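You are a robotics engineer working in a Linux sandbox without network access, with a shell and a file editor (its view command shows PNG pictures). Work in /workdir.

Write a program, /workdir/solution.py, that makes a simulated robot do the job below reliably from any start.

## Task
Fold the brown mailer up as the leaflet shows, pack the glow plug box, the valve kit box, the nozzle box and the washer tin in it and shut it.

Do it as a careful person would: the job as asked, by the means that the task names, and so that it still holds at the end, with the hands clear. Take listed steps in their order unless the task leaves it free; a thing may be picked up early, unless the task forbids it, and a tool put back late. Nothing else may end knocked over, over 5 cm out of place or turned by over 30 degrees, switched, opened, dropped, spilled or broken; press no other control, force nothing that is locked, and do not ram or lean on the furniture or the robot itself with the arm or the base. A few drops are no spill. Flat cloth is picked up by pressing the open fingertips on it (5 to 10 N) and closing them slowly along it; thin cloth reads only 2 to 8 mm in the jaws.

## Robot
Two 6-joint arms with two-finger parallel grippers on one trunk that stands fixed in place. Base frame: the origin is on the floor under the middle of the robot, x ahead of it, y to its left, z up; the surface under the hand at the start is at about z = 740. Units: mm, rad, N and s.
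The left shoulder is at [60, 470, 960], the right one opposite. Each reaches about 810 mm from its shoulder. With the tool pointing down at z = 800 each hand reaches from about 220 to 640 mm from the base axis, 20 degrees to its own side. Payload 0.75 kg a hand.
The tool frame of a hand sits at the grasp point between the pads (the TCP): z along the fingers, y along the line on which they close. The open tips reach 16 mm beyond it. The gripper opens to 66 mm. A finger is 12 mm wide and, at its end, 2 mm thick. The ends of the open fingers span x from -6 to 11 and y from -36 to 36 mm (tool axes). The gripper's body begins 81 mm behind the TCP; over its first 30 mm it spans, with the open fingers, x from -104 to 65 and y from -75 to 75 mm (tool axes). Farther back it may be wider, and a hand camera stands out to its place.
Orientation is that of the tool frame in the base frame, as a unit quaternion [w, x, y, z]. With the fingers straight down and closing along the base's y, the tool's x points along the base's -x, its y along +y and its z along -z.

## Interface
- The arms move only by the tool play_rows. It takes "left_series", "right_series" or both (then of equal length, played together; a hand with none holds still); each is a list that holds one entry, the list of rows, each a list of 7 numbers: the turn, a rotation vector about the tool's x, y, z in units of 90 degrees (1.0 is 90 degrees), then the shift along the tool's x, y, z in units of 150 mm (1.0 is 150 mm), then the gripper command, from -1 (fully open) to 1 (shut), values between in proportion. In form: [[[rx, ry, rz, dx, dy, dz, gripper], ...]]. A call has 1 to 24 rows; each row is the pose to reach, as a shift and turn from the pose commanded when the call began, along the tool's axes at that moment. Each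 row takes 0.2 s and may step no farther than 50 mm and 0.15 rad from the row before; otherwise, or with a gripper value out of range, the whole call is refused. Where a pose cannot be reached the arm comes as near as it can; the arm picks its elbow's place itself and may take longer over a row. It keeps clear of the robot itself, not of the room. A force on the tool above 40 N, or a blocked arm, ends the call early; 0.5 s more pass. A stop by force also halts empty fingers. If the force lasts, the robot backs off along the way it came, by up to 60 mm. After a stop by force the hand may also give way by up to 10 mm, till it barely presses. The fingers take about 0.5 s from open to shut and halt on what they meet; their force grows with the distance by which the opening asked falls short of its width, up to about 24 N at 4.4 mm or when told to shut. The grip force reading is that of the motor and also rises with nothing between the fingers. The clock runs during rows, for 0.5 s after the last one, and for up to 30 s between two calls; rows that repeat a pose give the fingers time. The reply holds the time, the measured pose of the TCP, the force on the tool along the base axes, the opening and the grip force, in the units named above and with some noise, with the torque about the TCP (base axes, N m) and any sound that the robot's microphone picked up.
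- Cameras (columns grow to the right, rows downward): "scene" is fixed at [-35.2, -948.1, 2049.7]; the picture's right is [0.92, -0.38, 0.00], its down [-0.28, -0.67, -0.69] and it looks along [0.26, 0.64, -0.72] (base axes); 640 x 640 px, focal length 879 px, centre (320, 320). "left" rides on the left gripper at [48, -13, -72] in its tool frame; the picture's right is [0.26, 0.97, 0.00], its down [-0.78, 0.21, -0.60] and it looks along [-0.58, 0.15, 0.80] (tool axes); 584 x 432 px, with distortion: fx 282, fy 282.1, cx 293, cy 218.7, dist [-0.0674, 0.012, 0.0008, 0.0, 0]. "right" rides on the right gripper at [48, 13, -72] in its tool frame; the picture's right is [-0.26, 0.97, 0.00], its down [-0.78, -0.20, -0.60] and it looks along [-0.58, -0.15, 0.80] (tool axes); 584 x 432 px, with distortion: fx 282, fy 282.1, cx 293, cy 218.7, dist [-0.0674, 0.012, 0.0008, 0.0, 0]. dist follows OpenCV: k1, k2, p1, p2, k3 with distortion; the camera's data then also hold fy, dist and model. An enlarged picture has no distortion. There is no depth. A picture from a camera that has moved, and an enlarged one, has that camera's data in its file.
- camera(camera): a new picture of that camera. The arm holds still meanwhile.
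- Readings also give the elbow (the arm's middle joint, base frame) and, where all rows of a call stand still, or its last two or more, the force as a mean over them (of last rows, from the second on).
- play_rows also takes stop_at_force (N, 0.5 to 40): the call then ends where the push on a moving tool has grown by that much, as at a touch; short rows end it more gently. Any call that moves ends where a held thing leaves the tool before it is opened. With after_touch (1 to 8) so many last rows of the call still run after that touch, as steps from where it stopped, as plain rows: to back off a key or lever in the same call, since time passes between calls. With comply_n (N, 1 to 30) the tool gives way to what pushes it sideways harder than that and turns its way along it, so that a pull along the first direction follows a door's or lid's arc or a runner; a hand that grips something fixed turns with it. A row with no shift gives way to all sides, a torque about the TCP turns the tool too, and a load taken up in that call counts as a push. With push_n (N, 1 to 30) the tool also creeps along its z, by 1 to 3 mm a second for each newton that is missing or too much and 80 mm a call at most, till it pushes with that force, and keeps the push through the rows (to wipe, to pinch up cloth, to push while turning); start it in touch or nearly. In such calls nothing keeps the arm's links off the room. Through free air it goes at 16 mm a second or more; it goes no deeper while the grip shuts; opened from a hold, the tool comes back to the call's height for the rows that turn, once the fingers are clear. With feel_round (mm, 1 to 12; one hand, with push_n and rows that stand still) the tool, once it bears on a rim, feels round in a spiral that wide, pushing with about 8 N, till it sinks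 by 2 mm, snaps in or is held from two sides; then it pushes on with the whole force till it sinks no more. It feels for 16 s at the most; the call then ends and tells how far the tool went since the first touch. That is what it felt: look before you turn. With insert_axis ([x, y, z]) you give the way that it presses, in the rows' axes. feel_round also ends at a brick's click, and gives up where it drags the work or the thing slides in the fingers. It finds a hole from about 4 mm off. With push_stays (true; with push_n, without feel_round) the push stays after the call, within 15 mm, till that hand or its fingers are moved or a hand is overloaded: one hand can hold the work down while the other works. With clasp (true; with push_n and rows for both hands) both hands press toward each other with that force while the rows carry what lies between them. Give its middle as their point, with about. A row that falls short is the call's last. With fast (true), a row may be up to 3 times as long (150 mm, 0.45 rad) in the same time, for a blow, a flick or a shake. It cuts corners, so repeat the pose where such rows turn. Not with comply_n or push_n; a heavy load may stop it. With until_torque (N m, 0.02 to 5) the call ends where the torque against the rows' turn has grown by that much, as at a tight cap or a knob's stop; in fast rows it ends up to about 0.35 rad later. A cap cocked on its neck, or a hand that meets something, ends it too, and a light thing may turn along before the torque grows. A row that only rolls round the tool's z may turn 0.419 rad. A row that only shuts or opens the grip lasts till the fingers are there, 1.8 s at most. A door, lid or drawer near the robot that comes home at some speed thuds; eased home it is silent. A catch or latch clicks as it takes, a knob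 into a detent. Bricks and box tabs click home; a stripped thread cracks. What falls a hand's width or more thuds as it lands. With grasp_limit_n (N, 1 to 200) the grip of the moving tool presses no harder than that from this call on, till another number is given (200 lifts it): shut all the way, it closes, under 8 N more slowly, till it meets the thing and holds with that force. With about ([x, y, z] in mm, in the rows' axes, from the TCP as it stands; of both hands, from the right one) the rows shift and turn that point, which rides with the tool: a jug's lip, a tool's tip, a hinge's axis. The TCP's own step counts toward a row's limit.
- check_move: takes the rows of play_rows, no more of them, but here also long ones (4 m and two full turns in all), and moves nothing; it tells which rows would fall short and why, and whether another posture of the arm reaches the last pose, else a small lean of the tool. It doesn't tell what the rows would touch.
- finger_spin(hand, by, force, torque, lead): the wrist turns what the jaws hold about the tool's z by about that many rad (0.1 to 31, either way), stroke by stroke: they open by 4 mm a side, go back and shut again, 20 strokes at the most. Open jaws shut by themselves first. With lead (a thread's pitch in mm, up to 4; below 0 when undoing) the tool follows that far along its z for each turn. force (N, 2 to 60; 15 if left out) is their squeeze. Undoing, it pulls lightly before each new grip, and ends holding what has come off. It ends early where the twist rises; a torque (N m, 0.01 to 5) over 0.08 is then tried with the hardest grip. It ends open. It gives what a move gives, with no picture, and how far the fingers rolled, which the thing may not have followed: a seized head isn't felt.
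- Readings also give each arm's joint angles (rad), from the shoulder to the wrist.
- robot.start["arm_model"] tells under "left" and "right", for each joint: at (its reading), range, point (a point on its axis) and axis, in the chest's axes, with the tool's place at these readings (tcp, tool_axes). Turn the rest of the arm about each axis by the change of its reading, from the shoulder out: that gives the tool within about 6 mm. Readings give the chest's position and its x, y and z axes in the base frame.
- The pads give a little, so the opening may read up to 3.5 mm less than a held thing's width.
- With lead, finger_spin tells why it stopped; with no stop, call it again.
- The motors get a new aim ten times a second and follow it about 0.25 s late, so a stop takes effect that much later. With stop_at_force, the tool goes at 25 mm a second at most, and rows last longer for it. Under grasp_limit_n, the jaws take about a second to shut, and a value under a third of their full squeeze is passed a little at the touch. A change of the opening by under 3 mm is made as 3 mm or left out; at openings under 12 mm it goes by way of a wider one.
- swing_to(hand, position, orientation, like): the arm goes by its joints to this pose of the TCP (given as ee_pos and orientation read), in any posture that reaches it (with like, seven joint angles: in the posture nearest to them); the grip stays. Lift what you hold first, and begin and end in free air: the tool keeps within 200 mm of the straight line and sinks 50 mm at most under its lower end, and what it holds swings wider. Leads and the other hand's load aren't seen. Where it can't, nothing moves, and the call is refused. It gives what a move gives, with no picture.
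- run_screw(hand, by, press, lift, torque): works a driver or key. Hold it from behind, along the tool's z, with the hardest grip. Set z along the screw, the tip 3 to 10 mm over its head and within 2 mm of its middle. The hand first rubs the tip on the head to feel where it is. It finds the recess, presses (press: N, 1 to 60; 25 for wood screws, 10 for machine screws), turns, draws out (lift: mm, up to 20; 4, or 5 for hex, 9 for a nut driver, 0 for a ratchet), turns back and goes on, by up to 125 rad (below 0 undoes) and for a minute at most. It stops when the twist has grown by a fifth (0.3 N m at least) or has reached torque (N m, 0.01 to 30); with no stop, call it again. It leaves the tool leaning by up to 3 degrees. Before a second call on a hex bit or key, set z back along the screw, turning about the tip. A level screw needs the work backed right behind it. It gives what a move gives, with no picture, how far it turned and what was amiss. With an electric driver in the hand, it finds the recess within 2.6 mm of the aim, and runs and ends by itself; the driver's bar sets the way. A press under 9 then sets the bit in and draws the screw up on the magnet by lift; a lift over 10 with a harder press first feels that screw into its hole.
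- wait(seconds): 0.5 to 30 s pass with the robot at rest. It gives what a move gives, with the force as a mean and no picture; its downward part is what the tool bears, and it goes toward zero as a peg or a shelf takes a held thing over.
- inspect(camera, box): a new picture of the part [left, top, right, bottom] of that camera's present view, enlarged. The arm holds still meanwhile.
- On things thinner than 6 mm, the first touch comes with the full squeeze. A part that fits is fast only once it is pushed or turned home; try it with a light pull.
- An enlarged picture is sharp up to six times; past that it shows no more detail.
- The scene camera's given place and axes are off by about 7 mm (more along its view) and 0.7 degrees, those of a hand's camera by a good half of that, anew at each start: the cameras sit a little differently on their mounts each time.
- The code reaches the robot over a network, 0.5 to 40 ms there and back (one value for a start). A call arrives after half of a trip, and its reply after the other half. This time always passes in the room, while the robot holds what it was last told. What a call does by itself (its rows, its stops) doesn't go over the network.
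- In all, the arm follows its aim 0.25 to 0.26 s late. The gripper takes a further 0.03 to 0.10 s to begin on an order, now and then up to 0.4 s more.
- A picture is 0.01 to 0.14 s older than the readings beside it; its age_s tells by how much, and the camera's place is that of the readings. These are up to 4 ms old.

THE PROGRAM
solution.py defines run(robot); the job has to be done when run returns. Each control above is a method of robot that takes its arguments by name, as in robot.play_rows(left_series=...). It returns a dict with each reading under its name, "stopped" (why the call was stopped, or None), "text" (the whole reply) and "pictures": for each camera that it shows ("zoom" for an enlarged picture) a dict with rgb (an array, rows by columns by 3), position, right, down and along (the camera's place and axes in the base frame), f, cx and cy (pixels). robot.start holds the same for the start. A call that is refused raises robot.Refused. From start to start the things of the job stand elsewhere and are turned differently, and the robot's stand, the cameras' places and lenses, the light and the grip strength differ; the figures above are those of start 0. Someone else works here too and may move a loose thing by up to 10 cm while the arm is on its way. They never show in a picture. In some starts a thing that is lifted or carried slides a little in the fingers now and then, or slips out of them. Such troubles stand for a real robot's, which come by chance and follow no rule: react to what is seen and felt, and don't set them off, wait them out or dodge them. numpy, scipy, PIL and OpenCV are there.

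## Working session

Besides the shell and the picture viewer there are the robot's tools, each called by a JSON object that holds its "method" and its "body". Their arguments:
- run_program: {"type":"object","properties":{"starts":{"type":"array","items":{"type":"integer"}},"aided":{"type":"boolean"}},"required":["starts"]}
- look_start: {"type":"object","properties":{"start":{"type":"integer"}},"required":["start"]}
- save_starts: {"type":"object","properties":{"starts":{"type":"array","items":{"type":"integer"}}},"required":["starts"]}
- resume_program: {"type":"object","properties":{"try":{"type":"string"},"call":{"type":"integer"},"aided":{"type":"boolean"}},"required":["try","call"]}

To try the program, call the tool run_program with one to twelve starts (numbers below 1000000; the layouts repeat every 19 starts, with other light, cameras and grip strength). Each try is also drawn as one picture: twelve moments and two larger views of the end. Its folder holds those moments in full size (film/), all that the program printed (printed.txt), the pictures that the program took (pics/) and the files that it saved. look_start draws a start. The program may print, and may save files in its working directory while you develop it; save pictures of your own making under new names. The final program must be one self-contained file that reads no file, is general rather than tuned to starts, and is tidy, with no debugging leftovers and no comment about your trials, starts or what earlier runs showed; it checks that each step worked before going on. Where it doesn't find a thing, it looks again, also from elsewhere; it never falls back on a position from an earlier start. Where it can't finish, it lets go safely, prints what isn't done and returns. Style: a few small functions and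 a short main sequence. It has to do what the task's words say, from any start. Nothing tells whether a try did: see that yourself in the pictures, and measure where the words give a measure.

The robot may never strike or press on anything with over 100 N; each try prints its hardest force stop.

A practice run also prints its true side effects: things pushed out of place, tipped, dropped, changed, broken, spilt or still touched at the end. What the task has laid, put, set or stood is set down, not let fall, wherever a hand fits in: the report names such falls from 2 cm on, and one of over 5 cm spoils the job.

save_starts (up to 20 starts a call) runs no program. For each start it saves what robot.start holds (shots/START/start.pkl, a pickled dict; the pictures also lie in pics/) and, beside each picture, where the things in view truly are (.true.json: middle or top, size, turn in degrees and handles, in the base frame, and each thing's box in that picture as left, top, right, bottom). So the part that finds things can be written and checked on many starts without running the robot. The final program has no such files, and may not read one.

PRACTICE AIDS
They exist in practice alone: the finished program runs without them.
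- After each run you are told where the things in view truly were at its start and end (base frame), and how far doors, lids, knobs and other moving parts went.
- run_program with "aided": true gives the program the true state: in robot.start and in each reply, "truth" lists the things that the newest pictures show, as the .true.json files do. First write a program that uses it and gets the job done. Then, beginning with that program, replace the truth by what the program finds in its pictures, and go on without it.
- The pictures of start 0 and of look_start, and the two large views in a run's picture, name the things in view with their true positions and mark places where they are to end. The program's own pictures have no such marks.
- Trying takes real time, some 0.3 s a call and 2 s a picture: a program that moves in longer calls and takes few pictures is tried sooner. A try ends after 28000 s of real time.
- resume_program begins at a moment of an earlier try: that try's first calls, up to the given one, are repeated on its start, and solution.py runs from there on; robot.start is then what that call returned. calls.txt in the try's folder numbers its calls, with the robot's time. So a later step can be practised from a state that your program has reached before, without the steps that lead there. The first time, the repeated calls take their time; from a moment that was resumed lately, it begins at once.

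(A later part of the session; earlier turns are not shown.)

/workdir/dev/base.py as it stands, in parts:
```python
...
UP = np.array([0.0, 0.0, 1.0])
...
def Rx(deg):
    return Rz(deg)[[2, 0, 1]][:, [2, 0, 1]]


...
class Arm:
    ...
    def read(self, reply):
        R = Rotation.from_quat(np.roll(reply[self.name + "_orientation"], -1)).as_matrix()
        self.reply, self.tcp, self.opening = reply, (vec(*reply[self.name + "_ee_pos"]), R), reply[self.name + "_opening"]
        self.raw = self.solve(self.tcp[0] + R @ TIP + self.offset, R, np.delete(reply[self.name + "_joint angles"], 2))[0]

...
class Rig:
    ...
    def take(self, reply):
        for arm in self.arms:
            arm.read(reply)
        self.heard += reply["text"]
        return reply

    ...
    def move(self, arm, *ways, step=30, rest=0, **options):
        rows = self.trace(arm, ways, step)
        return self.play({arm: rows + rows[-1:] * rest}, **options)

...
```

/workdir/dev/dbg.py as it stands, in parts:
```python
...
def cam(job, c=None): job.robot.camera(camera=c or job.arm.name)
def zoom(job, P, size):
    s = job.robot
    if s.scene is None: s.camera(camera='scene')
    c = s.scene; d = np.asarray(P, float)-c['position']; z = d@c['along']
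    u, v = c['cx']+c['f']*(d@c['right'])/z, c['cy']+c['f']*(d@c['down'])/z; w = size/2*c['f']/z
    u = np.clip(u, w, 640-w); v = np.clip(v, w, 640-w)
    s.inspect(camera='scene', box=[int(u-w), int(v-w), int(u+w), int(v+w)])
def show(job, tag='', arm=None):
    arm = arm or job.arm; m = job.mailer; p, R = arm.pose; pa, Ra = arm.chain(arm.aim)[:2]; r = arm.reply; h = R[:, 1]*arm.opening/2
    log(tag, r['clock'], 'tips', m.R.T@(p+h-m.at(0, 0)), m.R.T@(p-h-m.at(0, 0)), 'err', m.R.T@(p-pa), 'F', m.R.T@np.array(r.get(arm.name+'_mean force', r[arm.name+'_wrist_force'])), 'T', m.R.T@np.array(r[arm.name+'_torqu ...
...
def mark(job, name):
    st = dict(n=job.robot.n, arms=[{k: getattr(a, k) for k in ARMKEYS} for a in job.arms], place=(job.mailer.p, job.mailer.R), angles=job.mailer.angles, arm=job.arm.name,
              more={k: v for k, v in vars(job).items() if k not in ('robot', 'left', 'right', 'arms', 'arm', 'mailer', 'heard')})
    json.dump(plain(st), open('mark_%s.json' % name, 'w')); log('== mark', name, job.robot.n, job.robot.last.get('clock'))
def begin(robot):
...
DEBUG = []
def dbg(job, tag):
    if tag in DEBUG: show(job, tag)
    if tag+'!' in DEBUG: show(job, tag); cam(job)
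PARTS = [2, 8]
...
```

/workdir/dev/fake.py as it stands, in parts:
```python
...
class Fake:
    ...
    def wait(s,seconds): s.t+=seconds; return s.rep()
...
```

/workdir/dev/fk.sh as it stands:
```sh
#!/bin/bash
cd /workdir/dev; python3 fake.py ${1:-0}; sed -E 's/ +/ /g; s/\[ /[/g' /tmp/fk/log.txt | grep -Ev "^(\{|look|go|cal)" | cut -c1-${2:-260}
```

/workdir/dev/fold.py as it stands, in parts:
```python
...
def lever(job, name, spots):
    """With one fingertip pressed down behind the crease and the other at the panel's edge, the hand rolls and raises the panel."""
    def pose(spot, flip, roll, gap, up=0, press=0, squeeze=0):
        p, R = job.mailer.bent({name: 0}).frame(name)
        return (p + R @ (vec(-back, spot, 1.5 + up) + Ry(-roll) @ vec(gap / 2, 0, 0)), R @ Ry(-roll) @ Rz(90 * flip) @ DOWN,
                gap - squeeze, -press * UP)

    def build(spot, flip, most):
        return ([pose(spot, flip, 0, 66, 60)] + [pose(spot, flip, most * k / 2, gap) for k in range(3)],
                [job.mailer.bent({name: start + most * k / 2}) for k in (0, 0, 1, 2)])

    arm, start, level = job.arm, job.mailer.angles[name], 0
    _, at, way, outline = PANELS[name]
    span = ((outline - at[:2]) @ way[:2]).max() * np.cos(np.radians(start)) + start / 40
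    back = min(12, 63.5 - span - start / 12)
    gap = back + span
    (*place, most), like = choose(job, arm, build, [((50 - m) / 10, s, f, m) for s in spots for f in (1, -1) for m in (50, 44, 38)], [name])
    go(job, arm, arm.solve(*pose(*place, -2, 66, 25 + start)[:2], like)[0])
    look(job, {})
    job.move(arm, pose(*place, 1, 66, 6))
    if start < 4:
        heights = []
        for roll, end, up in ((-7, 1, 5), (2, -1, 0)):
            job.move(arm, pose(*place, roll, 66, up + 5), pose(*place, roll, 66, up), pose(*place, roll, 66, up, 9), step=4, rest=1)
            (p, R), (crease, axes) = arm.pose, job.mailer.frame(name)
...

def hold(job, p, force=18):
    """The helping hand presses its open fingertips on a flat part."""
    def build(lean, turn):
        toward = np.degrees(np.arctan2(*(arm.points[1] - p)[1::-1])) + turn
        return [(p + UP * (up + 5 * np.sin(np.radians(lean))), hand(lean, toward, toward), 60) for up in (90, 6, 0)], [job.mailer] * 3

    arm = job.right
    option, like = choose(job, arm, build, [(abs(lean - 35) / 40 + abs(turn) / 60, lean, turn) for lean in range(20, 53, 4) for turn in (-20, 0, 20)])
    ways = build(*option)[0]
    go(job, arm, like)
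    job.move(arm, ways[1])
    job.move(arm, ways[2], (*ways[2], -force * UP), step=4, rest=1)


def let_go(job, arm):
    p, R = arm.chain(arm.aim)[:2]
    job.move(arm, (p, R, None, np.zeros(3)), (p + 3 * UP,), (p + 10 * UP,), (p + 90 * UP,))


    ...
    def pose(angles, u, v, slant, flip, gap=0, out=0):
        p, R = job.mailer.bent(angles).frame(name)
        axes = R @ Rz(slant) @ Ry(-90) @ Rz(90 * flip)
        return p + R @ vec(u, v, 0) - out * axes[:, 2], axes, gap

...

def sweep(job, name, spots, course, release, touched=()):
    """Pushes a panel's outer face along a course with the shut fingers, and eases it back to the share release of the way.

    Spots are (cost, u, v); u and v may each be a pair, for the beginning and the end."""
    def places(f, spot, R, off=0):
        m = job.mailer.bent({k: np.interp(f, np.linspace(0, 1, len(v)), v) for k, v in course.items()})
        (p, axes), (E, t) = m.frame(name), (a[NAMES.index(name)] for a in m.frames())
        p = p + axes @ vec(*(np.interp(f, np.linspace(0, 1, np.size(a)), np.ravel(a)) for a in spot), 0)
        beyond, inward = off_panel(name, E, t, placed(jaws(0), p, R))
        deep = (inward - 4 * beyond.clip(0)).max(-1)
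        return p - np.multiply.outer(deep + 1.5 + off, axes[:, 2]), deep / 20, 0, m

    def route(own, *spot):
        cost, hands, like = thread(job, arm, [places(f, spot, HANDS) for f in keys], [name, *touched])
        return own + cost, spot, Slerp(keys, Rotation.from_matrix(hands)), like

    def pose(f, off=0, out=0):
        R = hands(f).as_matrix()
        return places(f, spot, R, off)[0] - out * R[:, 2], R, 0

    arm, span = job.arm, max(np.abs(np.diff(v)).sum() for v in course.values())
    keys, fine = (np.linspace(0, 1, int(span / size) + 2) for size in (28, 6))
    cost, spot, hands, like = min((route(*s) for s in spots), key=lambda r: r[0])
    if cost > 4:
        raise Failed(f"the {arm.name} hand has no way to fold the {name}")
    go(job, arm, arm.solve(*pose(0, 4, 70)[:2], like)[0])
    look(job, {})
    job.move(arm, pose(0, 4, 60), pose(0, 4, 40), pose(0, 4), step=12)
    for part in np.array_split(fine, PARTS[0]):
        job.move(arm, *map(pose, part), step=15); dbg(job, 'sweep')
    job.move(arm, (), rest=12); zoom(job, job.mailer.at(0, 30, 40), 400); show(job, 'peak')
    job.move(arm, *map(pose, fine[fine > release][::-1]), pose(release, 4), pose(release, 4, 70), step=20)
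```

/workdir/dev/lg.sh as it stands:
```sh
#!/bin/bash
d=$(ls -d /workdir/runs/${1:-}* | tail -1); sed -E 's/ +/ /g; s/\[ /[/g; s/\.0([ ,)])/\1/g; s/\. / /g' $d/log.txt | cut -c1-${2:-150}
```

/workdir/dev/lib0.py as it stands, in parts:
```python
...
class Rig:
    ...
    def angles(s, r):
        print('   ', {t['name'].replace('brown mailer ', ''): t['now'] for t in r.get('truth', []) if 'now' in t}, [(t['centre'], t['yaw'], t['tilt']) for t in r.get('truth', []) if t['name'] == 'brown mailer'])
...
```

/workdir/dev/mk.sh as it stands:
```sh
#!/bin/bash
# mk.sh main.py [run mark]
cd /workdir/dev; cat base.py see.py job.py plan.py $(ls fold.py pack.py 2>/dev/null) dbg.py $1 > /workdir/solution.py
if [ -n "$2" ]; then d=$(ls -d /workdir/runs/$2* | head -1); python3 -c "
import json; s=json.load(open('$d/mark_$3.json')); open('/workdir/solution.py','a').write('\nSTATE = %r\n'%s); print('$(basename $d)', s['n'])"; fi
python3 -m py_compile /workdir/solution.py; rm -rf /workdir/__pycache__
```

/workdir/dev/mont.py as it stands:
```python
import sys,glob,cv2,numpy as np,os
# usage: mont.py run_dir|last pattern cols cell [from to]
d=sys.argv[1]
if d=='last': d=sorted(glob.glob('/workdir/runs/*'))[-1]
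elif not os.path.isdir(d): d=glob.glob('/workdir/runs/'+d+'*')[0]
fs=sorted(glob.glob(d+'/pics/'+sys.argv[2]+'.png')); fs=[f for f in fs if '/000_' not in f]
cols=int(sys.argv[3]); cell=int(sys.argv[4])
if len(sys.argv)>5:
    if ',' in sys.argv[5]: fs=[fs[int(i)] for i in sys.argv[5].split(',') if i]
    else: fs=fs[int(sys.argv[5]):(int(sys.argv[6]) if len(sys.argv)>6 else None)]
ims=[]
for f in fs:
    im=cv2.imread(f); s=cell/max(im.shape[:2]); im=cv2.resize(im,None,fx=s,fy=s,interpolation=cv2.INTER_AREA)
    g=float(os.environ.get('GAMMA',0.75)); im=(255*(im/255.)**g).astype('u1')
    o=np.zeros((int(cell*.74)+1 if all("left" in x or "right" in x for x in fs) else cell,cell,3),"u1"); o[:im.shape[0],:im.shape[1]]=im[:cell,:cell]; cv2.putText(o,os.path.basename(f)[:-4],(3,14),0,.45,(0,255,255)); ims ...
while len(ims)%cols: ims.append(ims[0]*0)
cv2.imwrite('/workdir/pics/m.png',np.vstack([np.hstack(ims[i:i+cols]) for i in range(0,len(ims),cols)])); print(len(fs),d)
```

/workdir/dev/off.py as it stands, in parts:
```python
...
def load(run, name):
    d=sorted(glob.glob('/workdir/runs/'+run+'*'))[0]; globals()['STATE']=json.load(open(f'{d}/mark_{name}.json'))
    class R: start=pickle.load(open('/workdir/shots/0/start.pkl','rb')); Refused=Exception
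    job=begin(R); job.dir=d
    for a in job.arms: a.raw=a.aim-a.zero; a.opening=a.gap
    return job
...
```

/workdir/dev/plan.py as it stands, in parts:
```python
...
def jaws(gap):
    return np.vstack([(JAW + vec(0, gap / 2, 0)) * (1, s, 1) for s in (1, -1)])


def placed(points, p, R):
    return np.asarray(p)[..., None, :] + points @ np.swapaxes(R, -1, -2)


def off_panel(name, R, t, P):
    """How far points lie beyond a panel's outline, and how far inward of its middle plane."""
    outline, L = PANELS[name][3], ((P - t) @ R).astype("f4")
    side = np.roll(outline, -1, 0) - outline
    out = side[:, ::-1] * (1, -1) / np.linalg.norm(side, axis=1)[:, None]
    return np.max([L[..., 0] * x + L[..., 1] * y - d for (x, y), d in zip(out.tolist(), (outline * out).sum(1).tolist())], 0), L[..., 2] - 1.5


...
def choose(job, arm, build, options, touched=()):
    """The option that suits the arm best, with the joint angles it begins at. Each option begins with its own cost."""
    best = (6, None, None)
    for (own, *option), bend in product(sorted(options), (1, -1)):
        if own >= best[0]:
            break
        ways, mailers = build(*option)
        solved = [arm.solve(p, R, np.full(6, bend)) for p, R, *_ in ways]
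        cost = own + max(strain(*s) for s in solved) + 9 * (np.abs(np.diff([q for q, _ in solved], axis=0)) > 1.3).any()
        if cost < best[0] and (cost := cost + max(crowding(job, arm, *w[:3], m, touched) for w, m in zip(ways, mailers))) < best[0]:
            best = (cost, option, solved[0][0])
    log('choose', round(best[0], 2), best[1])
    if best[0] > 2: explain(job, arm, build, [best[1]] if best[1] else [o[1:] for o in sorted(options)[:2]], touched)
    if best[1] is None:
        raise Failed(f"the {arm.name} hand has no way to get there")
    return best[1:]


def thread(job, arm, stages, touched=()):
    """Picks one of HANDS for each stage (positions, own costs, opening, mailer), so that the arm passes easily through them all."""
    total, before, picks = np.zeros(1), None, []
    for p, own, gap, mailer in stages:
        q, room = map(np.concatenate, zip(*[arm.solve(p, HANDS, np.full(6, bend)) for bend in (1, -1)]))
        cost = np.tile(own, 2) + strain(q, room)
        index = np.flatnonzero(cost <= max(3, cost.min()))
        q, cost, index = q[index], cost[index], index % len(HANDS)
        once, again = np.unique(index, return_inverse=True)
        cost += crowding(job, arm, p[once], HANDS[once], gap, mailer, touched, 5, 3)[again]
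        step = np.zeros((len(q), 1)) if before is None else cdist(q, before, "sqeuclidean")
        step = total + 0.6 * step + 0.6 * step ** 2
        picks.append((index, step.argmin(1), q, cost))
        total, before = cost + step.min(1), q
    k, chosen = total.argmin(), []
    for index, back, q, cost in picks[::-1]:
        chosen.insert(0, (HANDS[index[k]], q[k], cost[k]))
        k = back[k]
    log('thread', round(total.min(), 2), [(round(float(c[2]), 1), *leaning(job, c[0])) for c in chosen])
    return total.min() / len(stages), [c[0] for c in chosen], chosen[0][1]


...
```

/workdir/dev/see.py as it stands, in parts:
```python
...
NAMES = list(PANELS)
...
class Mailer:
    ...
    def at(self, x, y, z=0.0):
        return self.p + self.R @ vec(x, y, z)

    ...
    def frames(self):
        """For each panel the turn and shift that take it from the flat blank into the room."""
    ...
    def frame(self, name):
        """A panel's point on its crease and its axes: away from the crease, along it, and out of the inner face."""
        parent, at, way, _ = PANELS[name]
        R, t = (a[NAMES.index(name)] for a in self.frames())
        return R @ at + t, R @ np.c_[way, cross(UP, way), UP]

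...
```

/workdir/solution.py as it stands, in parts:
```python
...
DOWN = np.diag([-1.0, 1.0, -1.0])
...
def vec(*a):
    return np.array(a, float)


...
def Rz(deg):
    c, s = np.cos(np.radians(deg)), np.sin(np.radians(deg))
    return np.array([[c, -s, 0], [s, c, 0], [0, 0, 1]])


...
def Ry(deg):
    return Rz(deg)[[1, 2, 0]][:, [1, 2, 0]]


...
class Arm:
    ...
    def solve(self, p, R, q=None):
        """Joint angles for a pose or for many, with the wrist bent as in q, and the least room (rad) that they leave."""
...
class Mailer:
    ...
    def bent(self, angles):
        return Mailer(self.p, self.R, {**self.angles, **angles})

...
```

View /workdir/pics/m.png

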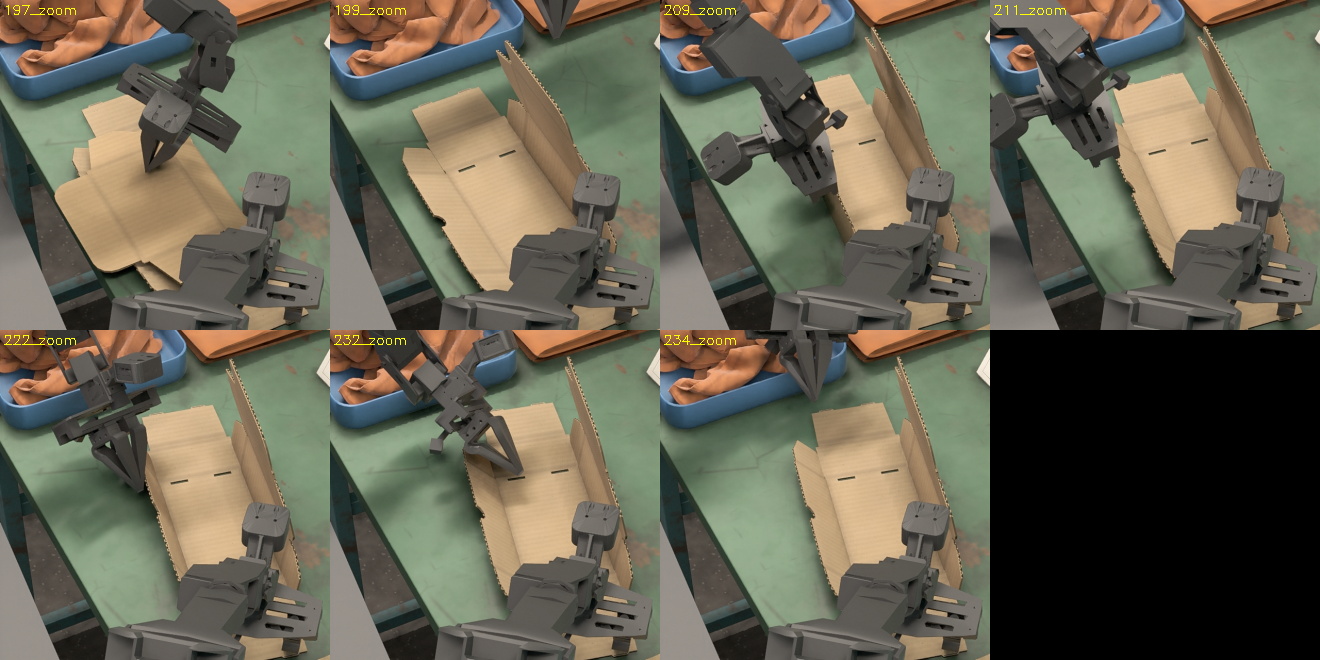

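```bash
cd /workdir/dev; python3 - <<'EOF'
s=open('fold.py').read()
s=s.replace('''        (p, axes), (E, t) = m.frame(name), (a[NAMES.index(name)] for a in m.frames())
''','''        p, axes = m.frame(name)
''').replace('''        beyond, inward = off_panel(name, E, t, placed(jaws(0), p, R))
        deep = (inward - 4 * beyond.clip(0)).max(-1)
''','''        near = [off_panel(k, E, t, placed(jaws(0), p, R)) for k, E, t in zip(NAMES, *m.frames()) if k in (name, *touched)]
        deep = np.max([(inward - 4 * beyond.clip(0)).max(-1) for beyond, inward in near], 0)
''').replace("def hold(job, p, force=18)","def hold(job, p, force=27)")
open('fold.py','w').write(s)
EOF
cat > m8.py <<'EOF'
def run(robot):
    job = begin(robot); L, Rt = job.arms; m = job.mailer; PARTS[0] = 1
    let_go(job, Rt); hold(job, job.mailer.at(0, -180, 3)); show(job, 'hold', Rt)
    sweep(job, 'lid', [(0, (30, 20, -10, -14), (70, 30))], {'back': (58, 162)}, 0.15, ['wingL', 'back', 'flap']); job.mailer.angles.update({'back': 88, 'back earL': 0})
    cam(job, 'scene'); mark(job, 'bw')
    sweep(job, 'front', [(0, (52, 48, 46, 42), 45)], {'front': (34, 163)}, 0.35); job.mailer.angles['front'] = 90
    cam(job, 'scene'); mark(job, 'fw')
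    sweep(job, 'front earL', [(0, (38, 34), 8)], {'front earL': (-10, 160)}, 0.5); job.mailer.angles['front earL'] = 88
    cam(job, 'scene'); mark(job, 'fe')
    sweep(job, 'back earL', [(0, (38, 34), -8)], {'back earL': (-10, 160)}, 0.5); job.mailer.angles['back earL'] = 88
    zoom(job, job.mailer.at(0, 30, 40), 400); cam(job, 'scene'); mark(job, 'be')
EOF
cat > l3.sh <<'EOF'
#!/bin/bash
/workdir/dev/lg.sh "$1" ${2:-130} | grep -v -E '^(thread|go|choose)' | paste -sd'|' | sed 's/| #[0-9]*/;/g; s/ None|/\n/g'
EOF
chmod +x l3.sh; ./mk.sh m8.py 043 tw; ./fk.sh | grep -E 'thread|ok|FAIL'
```

```text
043_start0 143
ok 0 39 calls 9 pics 146 s
thread 1.83 [(0.9, 75, 55, 100), (0.3, 50, 35, 85), (0.1, 40, 35, 85), (0.0, 28, 15, 70), (0.1, 28, 15, 70)]
thread 3.06 [(1.7, 0, 125, -5), (0.6, 14, -141, -20), (0.2, 28, -166, -50), (0.2, 28, -166, -50), (0.1, 28, -166, -50), (0.0, 28, -166, -50)]
thread 2.17 [(0.4, 50, 95, 115), (0.3, 50, 95, 115), (0.2, 50, 95, 115), (0.2, 50, 95, 115), (0.2, 50, 95, 115), (0.2, 50, 95, 115), (0.1, 50, 95, 115), (0.5, 50, 95, 115)]
thread 1.99 [(0.1, 28, 15, 85), (0.1, 40, 35, 100), (0.1, 50, 55, 115), (0.1, 50, 75, 145), (0.1, 50, 95, 175), (0.1, 50, 115, -155), (0.2, 50, 115, -155), (0.3, 50, 115, -170)]
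```

{"method": "resume_program", "body": {"try": "043_start0", "call": 143, "aided": true}}

```text
start 0: the program ran to its end; ended at 390 s after 52 calls; force stops 0; side effects: mailer right inner is still touched; picture: runs/046_start0/film.png
truly, at the start (base frame, mm): brown mailer middle [368.0, 226.0, 741.0], turned -86.0 degrees; glow plug box middle [544.0, -130.0, 762.0], turned -83.0 degrees; brown mailer inside top [372.0, 227.0, 743.0], turned -86.0 degrees; valve kit box middle [478.0, -105.0, 761.0], turned -83.0 degrees; nozzle box middle [362.0, -106.0, 762.0], turned -89.0 degrees; washer tin middle [418.0, -182.0, 761.0], turned -86.0 degrees; spares board middle [452.0, -137.0, 746.0], turned -86.0 degrees; blue cloth middle [396.0, -345.0, 758.0], its own corners [[513.0, -305.0, 751.0], [476.0, -386.0, 741.0], [299.0, -335.0, 741.0], [396.0, -254.0, 748.0]], 26% lying open; brown mailer right front ear middle [294.0, 108.0, 741.0], turned to -0.0 degrees (shut 90.0, open 0.0); brown mailer right outer wall middle [376.0, 104.0, 741.0], turned to -0.0 degrees (shut 90.0, open 0.0); brown mailer right wall top middle [378.0, 72.0, 741.0], turned to 0.0 degrees (shut 90.0, open 0.0); brown mailer front wall middle [285.0, 221.0, 741.0], turned to 0.0 degrees (shut 90.0, open 0.0); brown mailer right inner wall middle [380.0, 40.0, 741.0], turned to 0.0 degrees (shut 90.0, open 0.0); brown mailer right back ear middle [456.0, 118.0, 741.0], turned to 0.0 degrees (shut 90.0, open 0.0); brown mailer back wall middle [451.0, 232.0, 741.0], turned to -0.0 degrees (shut 90.0, open 0.0); brown mailer left front ear middle [279.0, 335.0, 741.0], turned to -0.0 degrees (shut 90.0, open 0.0)
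truly, at the end (base frame, mm): brown mailer middle [402.0, 193.0, 742.0], turned -88.0 degrees; glow plug box middle [544.0, -130.0, 762.0], turned -83.0 degrees; brown mailer inside top [406.0, 193.0, 743.0], turned -88.0 degrees; valve kit box middle [478.0, -105.0, 761.0], turned -83.0 degrees; nozzle box middle [362.0, -106.0, 762.0], turned -89.0 degrees; washer tin middle [418.0, -182.0, 761.0], turned -86.0 degrees; brown mailer right inner wall middle [408.0, 6.0, 741.0], turned to 0.2 degrees (shut 90.0, open 0.0); brown mailer right wall top middle [407.0, 38.0, 741.0], turned to -0.2 degrees (shut 90.0, open 0.0); brown mailer right outer wall middle [406.0, 70.0, 742.0], turned to -0.0 degrees (shut 90.0, open 0.0); brown mailer left inner wall middle [396.0, 379.0, 743.0], turned to 1.1 degrees (shut 90.0, open 0.0); brown mailer left wall top middle [397.0, 347.0, 742.0], turned to 1.1 degrees (shut 90.0, open 0.0); brown mailer right front ear middle [344.0, 78.0, 769.0], turned to -11.6 degrees (shut 90.0, open 0.0); brown mailer right back ear middle [470.0, 81.0, 767.0], turned to -1.0 degrees (shut 90.0, open 0.0); brown mailer left back ear middle [441.0, 290.0, 775.0], turned to 73.7 degrees (shut 90.0, open 0.0); brown mailer left outer wall middle [398.0, 315.0, 742.0], turned to -0.0 degrees (shut 90.0, open 0.0); brown mailer left lid wing middle [491.0, 299.0, 846.0], turned to 0.1 degrees (shut 90.0, open 0.0)
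truly, parts that move: brown mailer right front ear turns from 90 (shut) to 0 (open) degrees: -0 at the start, -29.1 to -0 on the way, -11.6 at the end; brown mailer right outer wall turns from 90 (shut) to 0 (open) degrees: -0 at the start, -3.4 to 0.1 on the way, -0 at the end; brown mailer right wall top turns from 90 (shut) to 0 (open) degrees: 0 at the start, -0.3 to 1 on the way, -0.2 at the end; brown mailer front wall turns from 90 (shut) to 0 (open) degrees: 0 at the start, 0 to 149.2 on the way, 109.6 at the end; brown mailer right inner wall turns from 90 (shut) to 0 (open) degrees: 0 at the start, 0 to 1.6 on the way, 0.2 at the end; brown mailer right back ear turns from 90 (shut) to 0 (open) degrees: 0 at the start, -8.9 to 0 on the way, -1 at the end; brown mailer back wall turns from 90 (shut) to 0 (open) degrees: -0 at the start, -0 to 140.6 on the way, 69.9 at the end; brown mailer left front ear turns from 90 (shut) to 0 (open) degrees: -0 at the start, -11.6 to 4.7 on the way, 4.6 at the end
```

```bash
cd /workdir/dev; ./l3.sh; python3 mont.py last '*zoom*' 5 300
```

```text
 #144 LBE=13 x=390 y=193 z=741 yaw=5|hold 248.1 tips [-22 -161.3 6.7] [24.1 -199.6 6.7] err [1.1 -0.5 1.7] F [-1.8 -0.2 23.4] T [-2.9 -1.2 -1.9] op 59.9 0.1; BW=70 FW=36|look 0.83 110 [4.2 0.7 0.5] 0.3 {}; LBE=-3 RBE=-3 BW=138; LBE=-10 RBE=-9|peak 285.9 tips [24.5 37.3 26.1] [24.5 37.3 26.1] err [11.5 7.2 8.4] F [1.9 5.3 11.9] T [0.9 2.3 -0.9] op 0 18.4; LBE=5 RBE=-1|== mark bw 160 None; BW=80|look 0.93 56 [-3.8 -1.2 -0.7] -0.8 {}; RFE=-4 FW=140; RFE=-12 FW=144; RFE=-29 FW=149|peak 321.1 tips [-18.4 -51 24.8] [-18.4 -51 24.8] err [-4.2 -6 8.9] F [-10.6 8.8 18 ] T [2.6 -1 1.3] op 0 19.1; RFE=-12 FW=84|== mark fw 172 None; LFE=-12|look 0.65 98 [1.7 -3.6 1.7] 0.3 {}; FW=118 LFE=3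 x=401 yaw=2; FW=110|peak 353.1 tips [-31.8 62.3 39.8] [-31.8 62.3 39.8] err [-0.5 0.1 1.2] F [3.3 1 -2.8] T [0.2 0.8 -0.1] op 0 18.9|== mark fe 183
look 0.08 11 [2.4 0.6 -1.2] -0.2 {}; RIW=2 ROW=-3; LBE=84 ROW=0; LBE=130 BW=70|peak 383 tips [38 60.3 40.1] [38 60.3 40.1] err [-0.3 0.3 0.9] F [-4.2 2.8 4.3] T [-0.6 -1.3 -1.4] op 0 19.3; LBE=74|== mark be 195 None
5 /workdir/runs/046_start0
```

View /workdir/pics/m.png

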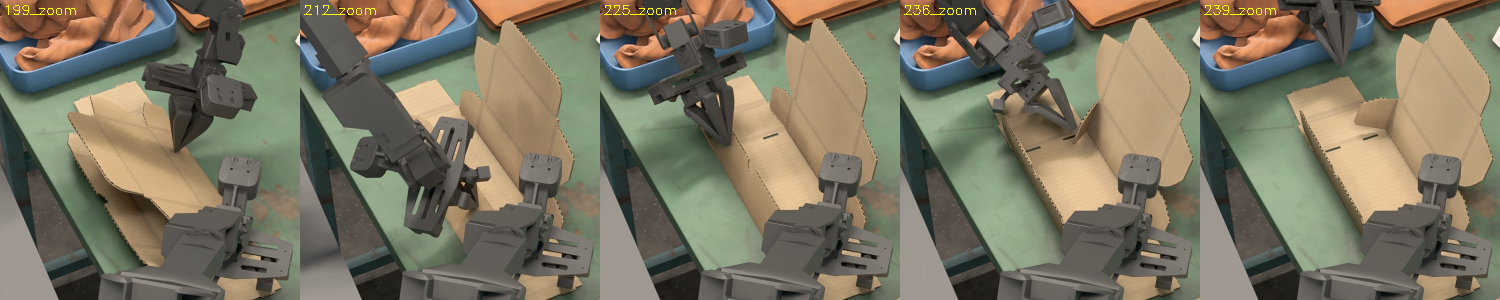

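```bash
cd /workdir/runs; grep -E "(FW|BW)=1[4-9][0-9]" 0[0-3]*/log.txt 0[0-3]*/printed.txt 2>/dev/null | sed -E 's/ +/ /g' | cut -c1-170 | head -30
```

```text
(no output)
```

```bash
cd /workdir/runs; ls; grep -n -E "[A-Za-z]+[=: ]+1[5-6][0-9](\.[0-9])?[ ,]" 0[0-3]*/log.txt 0[0-3]*/printed.txt 2>/dev/null | grep -v -E "tips|TXT|mark" | sed -E 's/ +/ /g' | cut -c1-190 | head -20
```

```text
002_start8
003_start5
004_start5
005_start5
006_start16
007_start16
007_start5
008_start5
009_start5
010_start5
011_start5
012_start5
013_start5
014_start5
015_start5
016_start5
017_start0
017_start11
017_start17
018_start0
019_start0
020_start0
021_start0
022_start0
023_start0
024_start0
025_start0
026_start0
027_start0
028_start0
029_start0
030_start0
031_start0
032_start0
033_start0
034_start0
035_start0
036_start0
037_start0
038_start0
039_start0
040_start0
041_start0
042_start0
043_start0
044_start0
045_start0
046_start0
015_start5/log.txt:2:150 l 157.3 tip [179. 49.6 25.9] err [3.9 1.8 5.1] ang [-0.5 -0.4 0.1] F [-11.4 8.4 5.6] op 66.0 0.0
015_start5/log.txt:5:150 l 162.8 tip [176.9 51.9 26.2] err [2.2 2.3 5.2] ang [-0.1 -0.5 0.2] F [-12.3 8.8 3.4] op 66.0 0.0
015_start5/log.txt:12: 165 LLW=163 [([374.0, 12.0, 742.0], -90.0, 0)]
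022_start0/log.txt:60: #70 LLW=159 (371.0, 225.0, 742.0, 4.0, 0)
022_start0/log.txt:73: #82 LLW=152 (373.0, 224.0, 742.0, 4.0, 0)
030_start0/log.txt:29: #220 LBE=3 y=154 z=750 tilt=4
016_start5/printed.txt:12: File "solution.py", line 163, in play
038_start0/printed.txt:12: File "solution.py", line 169, in play
```

```bash
cd /workdir/dev; python3 - <<'EOF'
s=open('fold.py').read()
s=s.replace("def sweep(job, name, spots, course, release, touched=()):","def sweep(job, name, spots, course, release, touched=(), dwell=3):")
s=s.replace("job.move(arm, (), rest=12); zoom(job, job.mailer.at(0, 30, 40), 400); show(job, 'peak')","job.take(job.robot.wait(seconds=dwell)); zoom(job, job.mailer.at(0, 30, 40), 400); show(job, 'peak')")
s=s.replace("deep / 20, 0, m","deep / 8, 0, m")
open('fold.py','w').write(s)
EOF
cat > m8.py <<'EOF'
def run(robot):
    job = begin(robot); L, Rt = job.arms; m = job.mailer; PARTS[0] = 1
    let_go(job, Rt); hold(job, job.mailer.at(0, -180, 3))
    sweep(job, 'lid', [(0, (30, 20, -5, -10), (70, 30))], {'back': (58, 152)}, 0.15, ['wingL', 'back', 'flap'], 25); job.mailer.angles.update({'back': 85, 'back earL': 0})
    cam(job, 'scene'); mark(job, 'bw')
    sweep(job, 'front', [(0, (52, 48, 46, 44), 45)], {'front': (34, 150)}, 0.35, dwell=10); job.mailer.angles['front'] = 86
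    cam(job, 'scene'); mark(job, 'fw')
    sweep(job, 'front earL', [(0, (42, 38), -16)], {'front earL': (-12, 160)}, 0.5); job.mailer.angles['front earL'] = 88
    cam(job, 'scene'); mark(job, 'fe')
    sweep(job, 'back earL', [(0, (42, 38), 16)], {'back earL': (-12, 160)}, 0.5); job.mailer.angles['back earL'] = 88
    zoom(job, job.mailer.at(0, 30, 40), 400); cam(job, 'scene'); mark(job, 'be')
EOF
./mk.sh m8.py 043 tw; ./fk.sh | grep -E 'thread|ok|FAIL'
```

```text
043_start0 143
ok 0 43 calls 9 pics 192 s
thread 2.7 [(1.3, 75, 55, 100), (0.5, 50, 35, 85), (0.3, 40, 35, 85), (0.2, 28, 15, 70), (0.1, 28, 15, 70)]
thread 8.48 [(5.2, 14, -141, -20), (1.4, 14, -141, -5), (0.8, 28, -146, -35), (0.5, 28, -166, -50), (0.3, 28, -166, -50), (0.1, 28, -166, -50)]
thread 8.06 [(2.8, 40, 95, 40), (1.3, 40, 115, 55), (0.4, 40, 115, 55), (0.5, 40, 115, 40), (0.4, 40, 95, 10), (0.6, 40, 95, 10), (0.7, 40, 95, 25), (0.6, 40, 75, -5)]
thread 5.17 [(0.6, 40, 55, 85), (0.3, 40, 55, 100), (0.3, 50, 55, 115), (0.2, 50, 75, 145), (0.3, 50, 95, 160), (0.3, 50, 115, -170), (0.4, 50, 115, 160), (1.6, 50, 115, 160)]
```

```bash
cd /workdir/dev; sed -i 's/cost <= max(3, cost.min())/cost < cost.min() + 6/' plan.py; ./mk.sh m8.py 043 tw; ./fk.sh | grep -E 'thread|ok|FAIL' | cut -c1-100
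```

```text
043_start0 143
ok 0 42 calls 9 pics 189 s
thread 2.7 [(1.3, 75, 55, 100), (0.5, 50, 35, 85), (0.3, 40, 35, 85), (0.2, 28, 15, 70), (0.1, 28, 1
thread 7.46 [(4.1, 14, -96, -5), (1.4, 14, -141, -5), (0.8, 28, -146, -35), (0.5, 28, -166, -50), (0
thread 8.04 [(2.8, 40, 95, 40), (1.3, 40, 115, 55), (0.4, 40, 115, 55), (0.5, 40, 115, 40), (0.4, 40
thread 5.13 [(0.6, 40, 55, 85), (0.3, 40, 55, 100), (0.3, 50, 55, 115), (0.2, 50, 75, 145), (0.3, 50
```

{"method": "resume_program", "body": {"try": "043_start0", "call": 143, "aided": true}}

```text
start 0: the program ran to its end; ended at 439 s after 56 calls; force stops 0; side effects: mailer right inner is still touched; picture: runs/047_start0/film.png
truly, at the start (base frame, mm): brown mailer middle [368.0, 226.0, 741.0], turned -86.0 degrees; glow plug box middle [544.0, -130.0, 762.0], turned -83.0 degrees; brown mailer inside top [372.0, 227.0, 743.0], turned -86.0 degrees; valve kit box middle [478.0, -105.0, 761.0], turned -83.0 degrees; nozzle box middle [362.0, -106.0, 762.0], turned -89.0 degrees; washer tin middle [418.0, -182.0, 761.0], turned -86.0 degrees; spares board middle [452.0, -137.0, 746.0], turned -86.0 degrees; blue cloth middle [396.0, -345.0, 758.0], its own corners [[513.0, -305.0, 751.0], [476.0, -386.0, 741.0], [299.0, -335.0, 741.0], [396.0, -254.0, 748.0]], 26% lying open; brown mailer right front ear middle [294.0, 108.0, 741.0], turned to -0.0 degrees (shut 90.0, open 0.0); brown mailer right outer wall middle [376.0, 104.0, 741.0], turned to -0.0 degrees (shut 90.0, open 0.0); brown mailer right wall top middle [378.0, 72.0, 741.0], turned to 0.0 degrees (shut 90.0, open 0.0); brown mailer front wall middle [285.0, 221.0, 741.0], turned to 0.0 degrees (shut 90.0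, open 0.0); brown mailer right inner wall middle [380.0, 40.0, 741.0], turned to 0.0 degrees (shut 90.0, open 0.0); brown mailer right back ear middle [456.0, 118.0, 741.0], turned to 0.0 degrees (shut 90.0, open 0.0); brown mailer back wall middle [451.0, 232.0, 741.0], turned to -0.0 degrees (shut 90.0, open 0.0); brown mailer left front ear middle [279.0, 335.0, 741.0], turned to -0.0 degrees (shut 90.0, open 0.0)
truly, at the end (base frame, mm): brown mailer middle [390.0, 194.0, 742.0], turned -85.0 degrees; glow plug box middle [544.0, -130.0, 762.0], turned -83.0 degrees; brown mailer inside top [394.0, 194.0, 743.0], turned -85.0 degrees; valve kit box middle [478.0, -105.0, 761.0], turned -83.0 degrees; nozzle box middle [362.0, -106.0, 762.0], turned -89.0 degrees; washer tin middle [418.0, -182.0, 761.0], turned -86.0 degrees; brown mailer right inner wall middle [406.0, 8.0, 741.0], turned to 0.3 degrees (shut 90.0, open 0.0); brown mailer right wall top middle [403.0, 39.0, 741.0], turned to -0.2 degrees (shut 90.0, open 0.0); brown mailer right outer wall middle [401.0, 72.0, 742.0], turned to 0.0 degrees (shut 90.0, open 0.0); brown mailer left inner wall middle [375.0, 380.0, 743.0], turned to 1.1 degrees (shut 90.0, open 0.0); brown mailer left wall top middle [377.0, 348.0, 742.0], turned to 1.1 degrees (shut 90.0, open 0.0); brown mailer right front ear middle [336.0, 75.0, 767.0], turned to -1.1 degrees (shut 90.0, open 0.0); brown mailer right back ear middle [461.0, 86.0, 768.0], turned to -1.0 degrees (shut 90.0, open 0.0); brown mailer left outer wall middle [380.0, 316.0, 742.0], turned to -0.0 degrees (shut 90.0, open 0.0); brown mailer left back ear middle [421.0, 287.0, 774.0], turned to 88.6 degrees (shut 90.0, open 0.0); brown mailer left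 lid wing middle [464.0, 303.0, 849.0], turned to 0.1 degrees (shut 90.0, open 0.0)
truly, parts that move: brown mailer right front ear turns from 90 (shut) to 0 (open) degrees: -0 at the start, -13.8 to -0 on the way, -1.1 at the end; brown mailer right outer wall turns from 90 (shut) to 0 (open) degrees: -0 at the start, -0 to -0 on the way, 0 at the end; brown mailer right wall top turns from 90 (shut) to 0 (open) degrees: 0 at the start, -0.2 to 0 on the way, -0.2 at the end; brown mailer front wall turns from 90 (shut) to 0 (open) degrees: 0 at the start, 0 to 143 on the way, 79.2 at the end; brown mailer right inner wall turns from 90 (shut) to 0 (open) degrees: 0 at the start, 0 to 0.3 on the way, 0.3 at the end; brown mailer right back ear turns from 90 (shut) to 0 (open) degrees: 0 at the start, -6.8 to 0 on the way, -1 at the end; brown mailer back wall turns from 90 (shut) to 0 (open) degrees: -0 at the start, -0 to 139.4 on the way, 74.7 at the end; brown mailer left front ear turns from 90 (shut) to 0 (open) degrees: -0 at the start, -1.1 to 151.4 on the way, 75.1 at the end
```

```bash
cd /workdir/dev; ./l3.sh; python3 mont.py last '*zoom*' 5 300
```

```text
 #144 LBE=13 x=390 y=193 z=741 yaw=5; BW=70 FW=36|look 0.81 108 [4.1 0.9 0.4] 0.3 {}; LBE=-1 RBE=-2 BW=137; LBE=-9 RBE=-7|peak 307.8 tips [19.9 36.3 31.3] [19.9 36.3 31.3] err [7.2 6.2 5.3] F [3 3.2 8.4] T [1.4 1.3 -2 ] op 0 18.5; LBE=4 RBE=-1|== mark bw 160 None; BW=82|look 0.98 61 [-2.8 -1.3 -0.6] -0.9 {}; RFE=-2 FW=137; RFE=-5 FW=140; RFE=-14 FW=143|peak 347.8 tips [-22.2 -49.3 28.9] [-22.2 -49.3 28.9] err [-5.3 -4.3 3.3] F [-8.1 6.9 9.7] T [1.3 -0 1.1] op 0 19.2; RFE=-1 FW=85|== mark fw 171
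look 0.59 57 [2 2 0.2] 0.9 {}; LFE=76; FW=79 LFE=151|peak 392.6 tips [-33.7 57.3 16.7] [-33.7 57.3 16.7] err [1.7 0.6 0.9] F [-2.1 2.3 3.7] T [0.5 -0 0.7] op 0 19.2; LFE=87|== mark fe 185
look 0.52 67 [-1.5 -0.3 -0 ] -0.6 {}; LBE=88; LBE=155 BW=75|peak 432.9 tips [35.7 55.5 16.2] [35.7 55.5 16.2] err [-1 -0.8 0 ] F [-5.2 2.3 3.8] T [-1.2 -0.5 -0.1] op 0 18.9; LBE=89 LFE=75|== mark be 199 None
5 /workdir/runs/047_start0
```

View /workdir/pics/m.png

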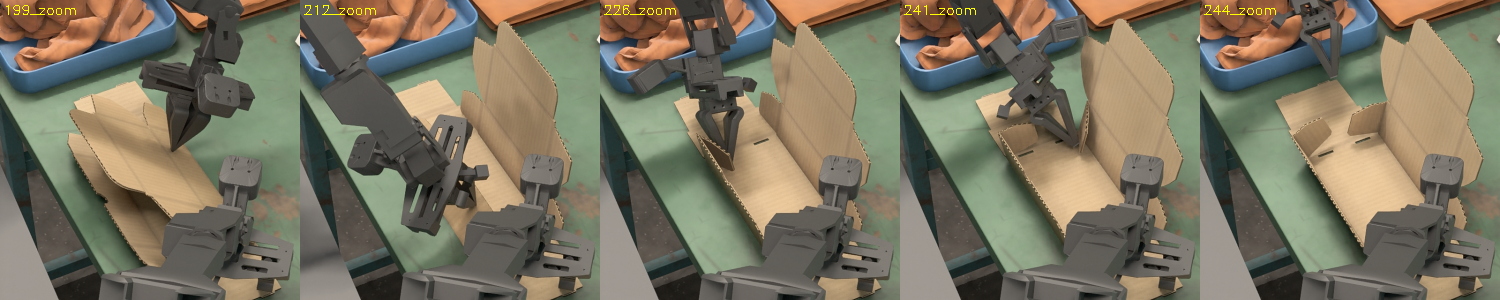

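```bash
cd /workdir/dev; sed -i 's/max(np.abs(np.diff(v)).sum() for v in course.values())/sum(np.abs(np.diff(v)).sum() for v in course.values())/' fold.py
python3 - <<'EOF'
s=open('/workdir/dev/fold.py').read()
s=s.replace("step=15); dbg(job, 'sweep')","step=15); dbg(job, 'sweep')\n        if 'parts' in DEBUG: zoom(job, job.mailer.at(0, 70, 40), 260); show(job, '')")
s=s.replace("    job.move(arm, *map(pose, fine[fine > release]","    if release < 1: job.move(arm, *map(pose, fine[fine > release]")
open('/workdir/dev/fold.py','w').write(s)
EOF
cat > m9.py <<'EOF'
def run(robot):
    job = begin(robot); L, Rt = job.arms; PARTS[0] = 6; DEBUG[:] = ['parts']
    job.mailer.angles.update({'front': 76, 'back': 74, 'front earL': 76, 'back earL': 80})
    job.move(L, (None, None, 66))
    lever(job, 'innerL', (0,)); cam(job); job.mailer.angles['innerL'] = 25; mark(job, 'il')
    S = lambda *rows: dict(zip(('outerL', 'topL', 'innerL'), zip(*rows)))
    sweep(job, 'innerL', [(0, (54, 46, 42, 40, 38, 36, 36), 0)], S((0, 0, 22), (15, 0, 42), (55, 0, 45), (92, 0, 50), (92, 35, 60), (92, 60, 80), (90, 80, 98)), 1)
    mark(job, 'so')
EOF
./mk.sh m9.py 047 be; ./fk.sh | grep -E 'choose|why|thread|ok|FAIL'
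```

```text
047_start0 199
0 FAILED Failed('the left hand has no way to get there') [('run', 961), ('lever', 719), ('choose', 651)]
choose 6 None
 why (0, -1, 50) ['', '', 'front earL/f=8.1', 'lid=8.3']
 why (0, 1, 50) ['', '', 'front earL/f=8.7', 'back earL/f=8.3']
```

```bash
cd /workdir/dev; cat > m9.py <<'EOF'
def run(robot):
    job = begin(robot); L, Rt = job.arms; PARTS[0] = 1
    job.mailer.angles.update({'front': 80, 'back': 76})
    job.move(L, (None, None, 66))
    lever(job, 'innerL', (0,)); cam(job); job.mailer.angles['innerL'] = 25
    sweep(job, 'back earL', [(0, (42, 38), 16)], {'back earL': (-12, 160)}, 0.5); job.mailer.angles['back earL'] = 85
    sweep(job, 'front earL', [(0, (42, 38), -16)], {'front earL': (-12, 160)}, 0.5); job.mailer.angles['front earL'] = 85
    mark(job, 'il'); PARTS[0] = 6; DEBUG[:] = ['parts']
    S = lambda *rows: dict(zip(('outerL', 'topL', 'innerL'), zip(*rows)))
    sweep(job, 'innerL', [(0, (54, 46, 42, 40, 38, 36, 36), 0)], S((0, 0, 22), (15, 0, 42), (55, 0, 45), (92, 0, 50), (92, 35, 60), (92, 60, 80), (90, 80, 98)), 1)
    mark(job, 'so')
EOF
./mk.sh m9.py 047 fw; ./fk.sh 0 400| grep -E 'choose|why|thread|ok|FAIL'
```

```text
047_start0 171
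0 FAILED Failed('the left hand cannot reach [365. 378. 748.]') [('run', 961), ('lever', 726), ('move', 179), ('trace', 152)]
choose 2.9 [0, 1, 44]
 why [0, 1, 44] ['', '', '', 'wingL=1.9']
```

```bash
cd /workdir/dev; cat > /tmp/t.py <<'EOF'
import pickle
exec(open('/workdir/solution.py').read())
class R: start=pickle.load(open('/workdir/shots/0/start.pkl','rb')); Refused=Exception
job=begin(R); L=job.left; print(L.limits.tolist(), L.points[1])
np.set_printoptions(precision=2)
p,Rr=job.mailer.bent({'innerL':0}).frame('innerL')
for flip in (1,-1):
  for roll in (-7,0,22,44):
    print(flip,roll,*L.solve(p+Rr@(vec(-5,0,1.5)+Ry(-roll)@vec(33,0,0)),Rr@Ry(-roll)@Rz(90*flip)@DOWN))
EOF
python3 /tmp/t.py; sed -n 724,727p ../solution.py
```

```text
[[-3.05433, 3.05433], [-1.81514, 1.22173], [0.03491, 3.10669], [-3.05433, 3.05433], [-1.8326, 2.19911], [-3.05433, 3.05433]] [ 60.  469.9 960. ]
1 -7 [ 0.22  0.38  2.27  0.27  0.46 -3.09] -0.03810573521645644
1 0 [ 0.3   0.38  2.24  0.01  0.52 -2.78] 0.27644045985584587
1 22 [ 0.52  0.46  2.09 -0.42  0.86 -2.23] 0.7620645392256498
1 44 [ 0.67  0.64  1.88 -0.56  1.25 -2.04] 0.5784458640456501
-1 -7 [0.21 0.39 2.25 0.27 0.48 0.05] 0.830298695031838
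-1 0 [0.29 0.39 2.22 0.01 0.53 0.36] 0.8335970607991858
-1 22 [ 0.51  0.47  2.07 -0.42  0.86  0.9 ] 0.7527182246705123
-1 44 [ 0.66  0.65  1.86 -0.57  1.26  1.1 ] 0.5702925133769702
        heights = []
        for roll, end, up in ((-7, 1, 5), (2, -1, 0)):
            job.move(arm, pose(*place, roll, 66, up + 5), pose(*place, roll, 66, up), pose(*place, roll, 66, up, 9), step=4, rest=1)
            (p, R), (crease, axes) = arm.pose, job.mailer.frame(name)
```

```bash
cd /workdir/dev; python3 - <<'EOF'
s=open('fold.py').read()
s=s.replace("[pose(spot, flip, 0, 66, 60)] + [pose(spot, flip, most * k / 2, gap) for k in range(3)]","[pose(spot, flip, 0, 66, 60)] + [pose(spot, flip, roll, gap, 4 * (roll < 0)) for roll in (-7, most / 2, most)]")
open('fold.py','w').write(s)
s=open('plan.py').read()
s=s.replace("[best[1]] if best[1] else [o[1:] for o in sorted(options)[:2]]","([best[1]] if best[1] else []) + [o[1:] for o in sorted(options)[:2]]")
open('plan.py','w').write(s)
EOF
sed -i "s/'innerL', (0,))/'innerL', (0, -8, 8))/" m9.py; ./mk.sh m9.py 047 fw; ./fk.sh 0 400| grep -E 'choose|why|thread|ok|FAIL'
```

```text
047_start0 171
0 FAILED Failed('the left hand has no way to get there') [('run', 961), ('lever', 719), ('choose', 651)]
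choose 6 None
 why (-8, -1, 50) ['', 'floor=0.5', 'wingL=5.9', 'wingL=8.0']
 why (-8, 1, 50) ['', '99.0[0.2 0.4 2.2 0.3 0.5 -3.1]floor=0.5', 'wingL=3.8', 'wingL=8.4']
```

```bash
cd /workdir/dev; python3 - <<'EOF'
s=open('fold.py').read()
a=s.index("    def pose(spot, flip, roll"); b=s.index("    arm, start, level")
s=s[:a]+'''    def pose(spot, flip, pitch, roll, gap, up=0, press=0, squeeze=0):
        p, R = job.mailer.bent({name: 0}).frame(name)
        return (p + R @ (vec(-back, spot, 1.5 + up + abs(pitch) / 12) + Ry(-roll) @ vec(gap / 2, 0, 0)),
                R @ Ry(-roll) @ Rx(pitch) @ Rz(90 * flip) @ DOWN, gap - squeeze, -press * UP)

    def build(most, *place):
        return ([pose(*place, 0, 66, 60)] + [pose(*place, roll, gap, 4 * (roll < 0)) for roll in (-7, most / 2, most)],
                [job.mailer.bent({name: start + most * k / 2}) for k in (0, 0, 1, 2)])

'''+s[b:]
s=s.replace("(*place, most), like = choose(job, arm, build, [((50 - m) / 10, s, f, m) for s in spots for f in (1, -1) for m in (50, 44, 38)], [name])",
"options = [((50 - o[0]) / 10 + abs(o[3]) / 20, *o) for o in product((50, 44, 38), spots, (1, -1), (0, -8, 8, -16, 16))]\n    (most, *place), like = choose(job, arm, build, options, [name])")
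open('fold.py','w').write(s)
EOF
./mk.sh m9.py 047 fw; ./fk.sh 0 500| grep -E 'choose|why|thread|ok|FAIL'
```

```text
047_start0 171
0 FAILED Failed('the left hand has no way to get there') [('run', 962), ('lever', 720), ('choose', 651)]
choose 6 None
 why (50, -8, -1, 0) ['', 'floor=0.5', 'wingL=5.9', 'wingL=8.0']
 why (50, -8, 1, 0) ['', '99.0[0.2 0.4 2.2 0.3 0.5 -3.1]floor=0.5', 'wingL=3.8', 'wingL=8.4']
```

```bash
cd /workdir/dev; sed 's/sorted(options)\[:2\]\]/[o for o in options if o[1:3]==(44,-8) or o[1:4]==(44,8,1)]]/' ../solution.py > /tmp/s.py; cp /tmp/s.py ../solution.py; ./fk.sh 0 200| grep -E 'why'
```

```text
 why (44, -8, 1, 0) ['', '99.0[0.2 0.4 2.2 0.3 0.5 -3.1]floor=0.5', 'wingL=2.8', 'wingL=7.1']
 why (44, -8, 1, -8) ['', '99.0[0.2 0.3 2.4 0.3 0.3 -3.1]floor=0.6', '', '']
 why (44, -8, 1, 8) ['', '99.0[0.2 0.4 2.1 0.2 0.7 -3.1]floor=0.6', 'wingL=4.9', 'wingL=7.6']
 why (44, -8, 1, -16) ['', '99.0[0.3 0.3 2.5 0.2 0.1 -3. ]floor=0.6', '', '']
 why (44, -8, 1, 16) ['', '99.0[0.2 0.5 2. 0.2 0.9 -3.1]floor=0.6', 'wingL=4.7', 'flap=8.6']
 why (44, -8, -1, 0) ['', 'floor=0.5', 'wingL=6.3', 'wingL=8.9']
 why (44, -8, -1, -8) ['', 'floor=0.6', 'wingL=6.2', 'lid=7.1']
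 why (44, -8, -1, 8) ['', 'floor=0.6', 'wingL=6.0', 'wingL=7.7']
 why (44, -8, -1, -16) ['', '99.0[0.3 0.3 2.4 0.2 0.1 0.1]floor=0.6', 'wingL=8.9', 'wingL=8.6']
 why (44, -8, -1, 16) ['', 'floor=0.6', 'wingL=8.8', 'wingL=8.9']
 why (44, 8, 1, 0) ['', '99.0[0.2 0.4 2.3 0.3 0.5 -3.1]floor=0.5', '', '']
 why (44, 8, 1, -8) ['', '99.0[0.3 0.3 2.4 0.3 0.3 -3.1]floor=0.5', '', '']
 why (44, 8, 1, 8) ['', '99.0[0.2 0.4 2.2 0.3 0.7 -3.1]floor=0.6', 'wingL=1.7', 'wingL=4.5']
 why (44, 8, 1, -16) ['', '99.0[0.3 0.3 2.5 0.3 0. -3. ]floor=0.6', 'front=1.4', 'front=7.5']
 why (44, 8, 1, 16) ['', '99.0[0.2 0.5 2.1 0.3 0.8 -3.1]floor=0.6', 'wingL=4.2', 'wingL=7.6']
```

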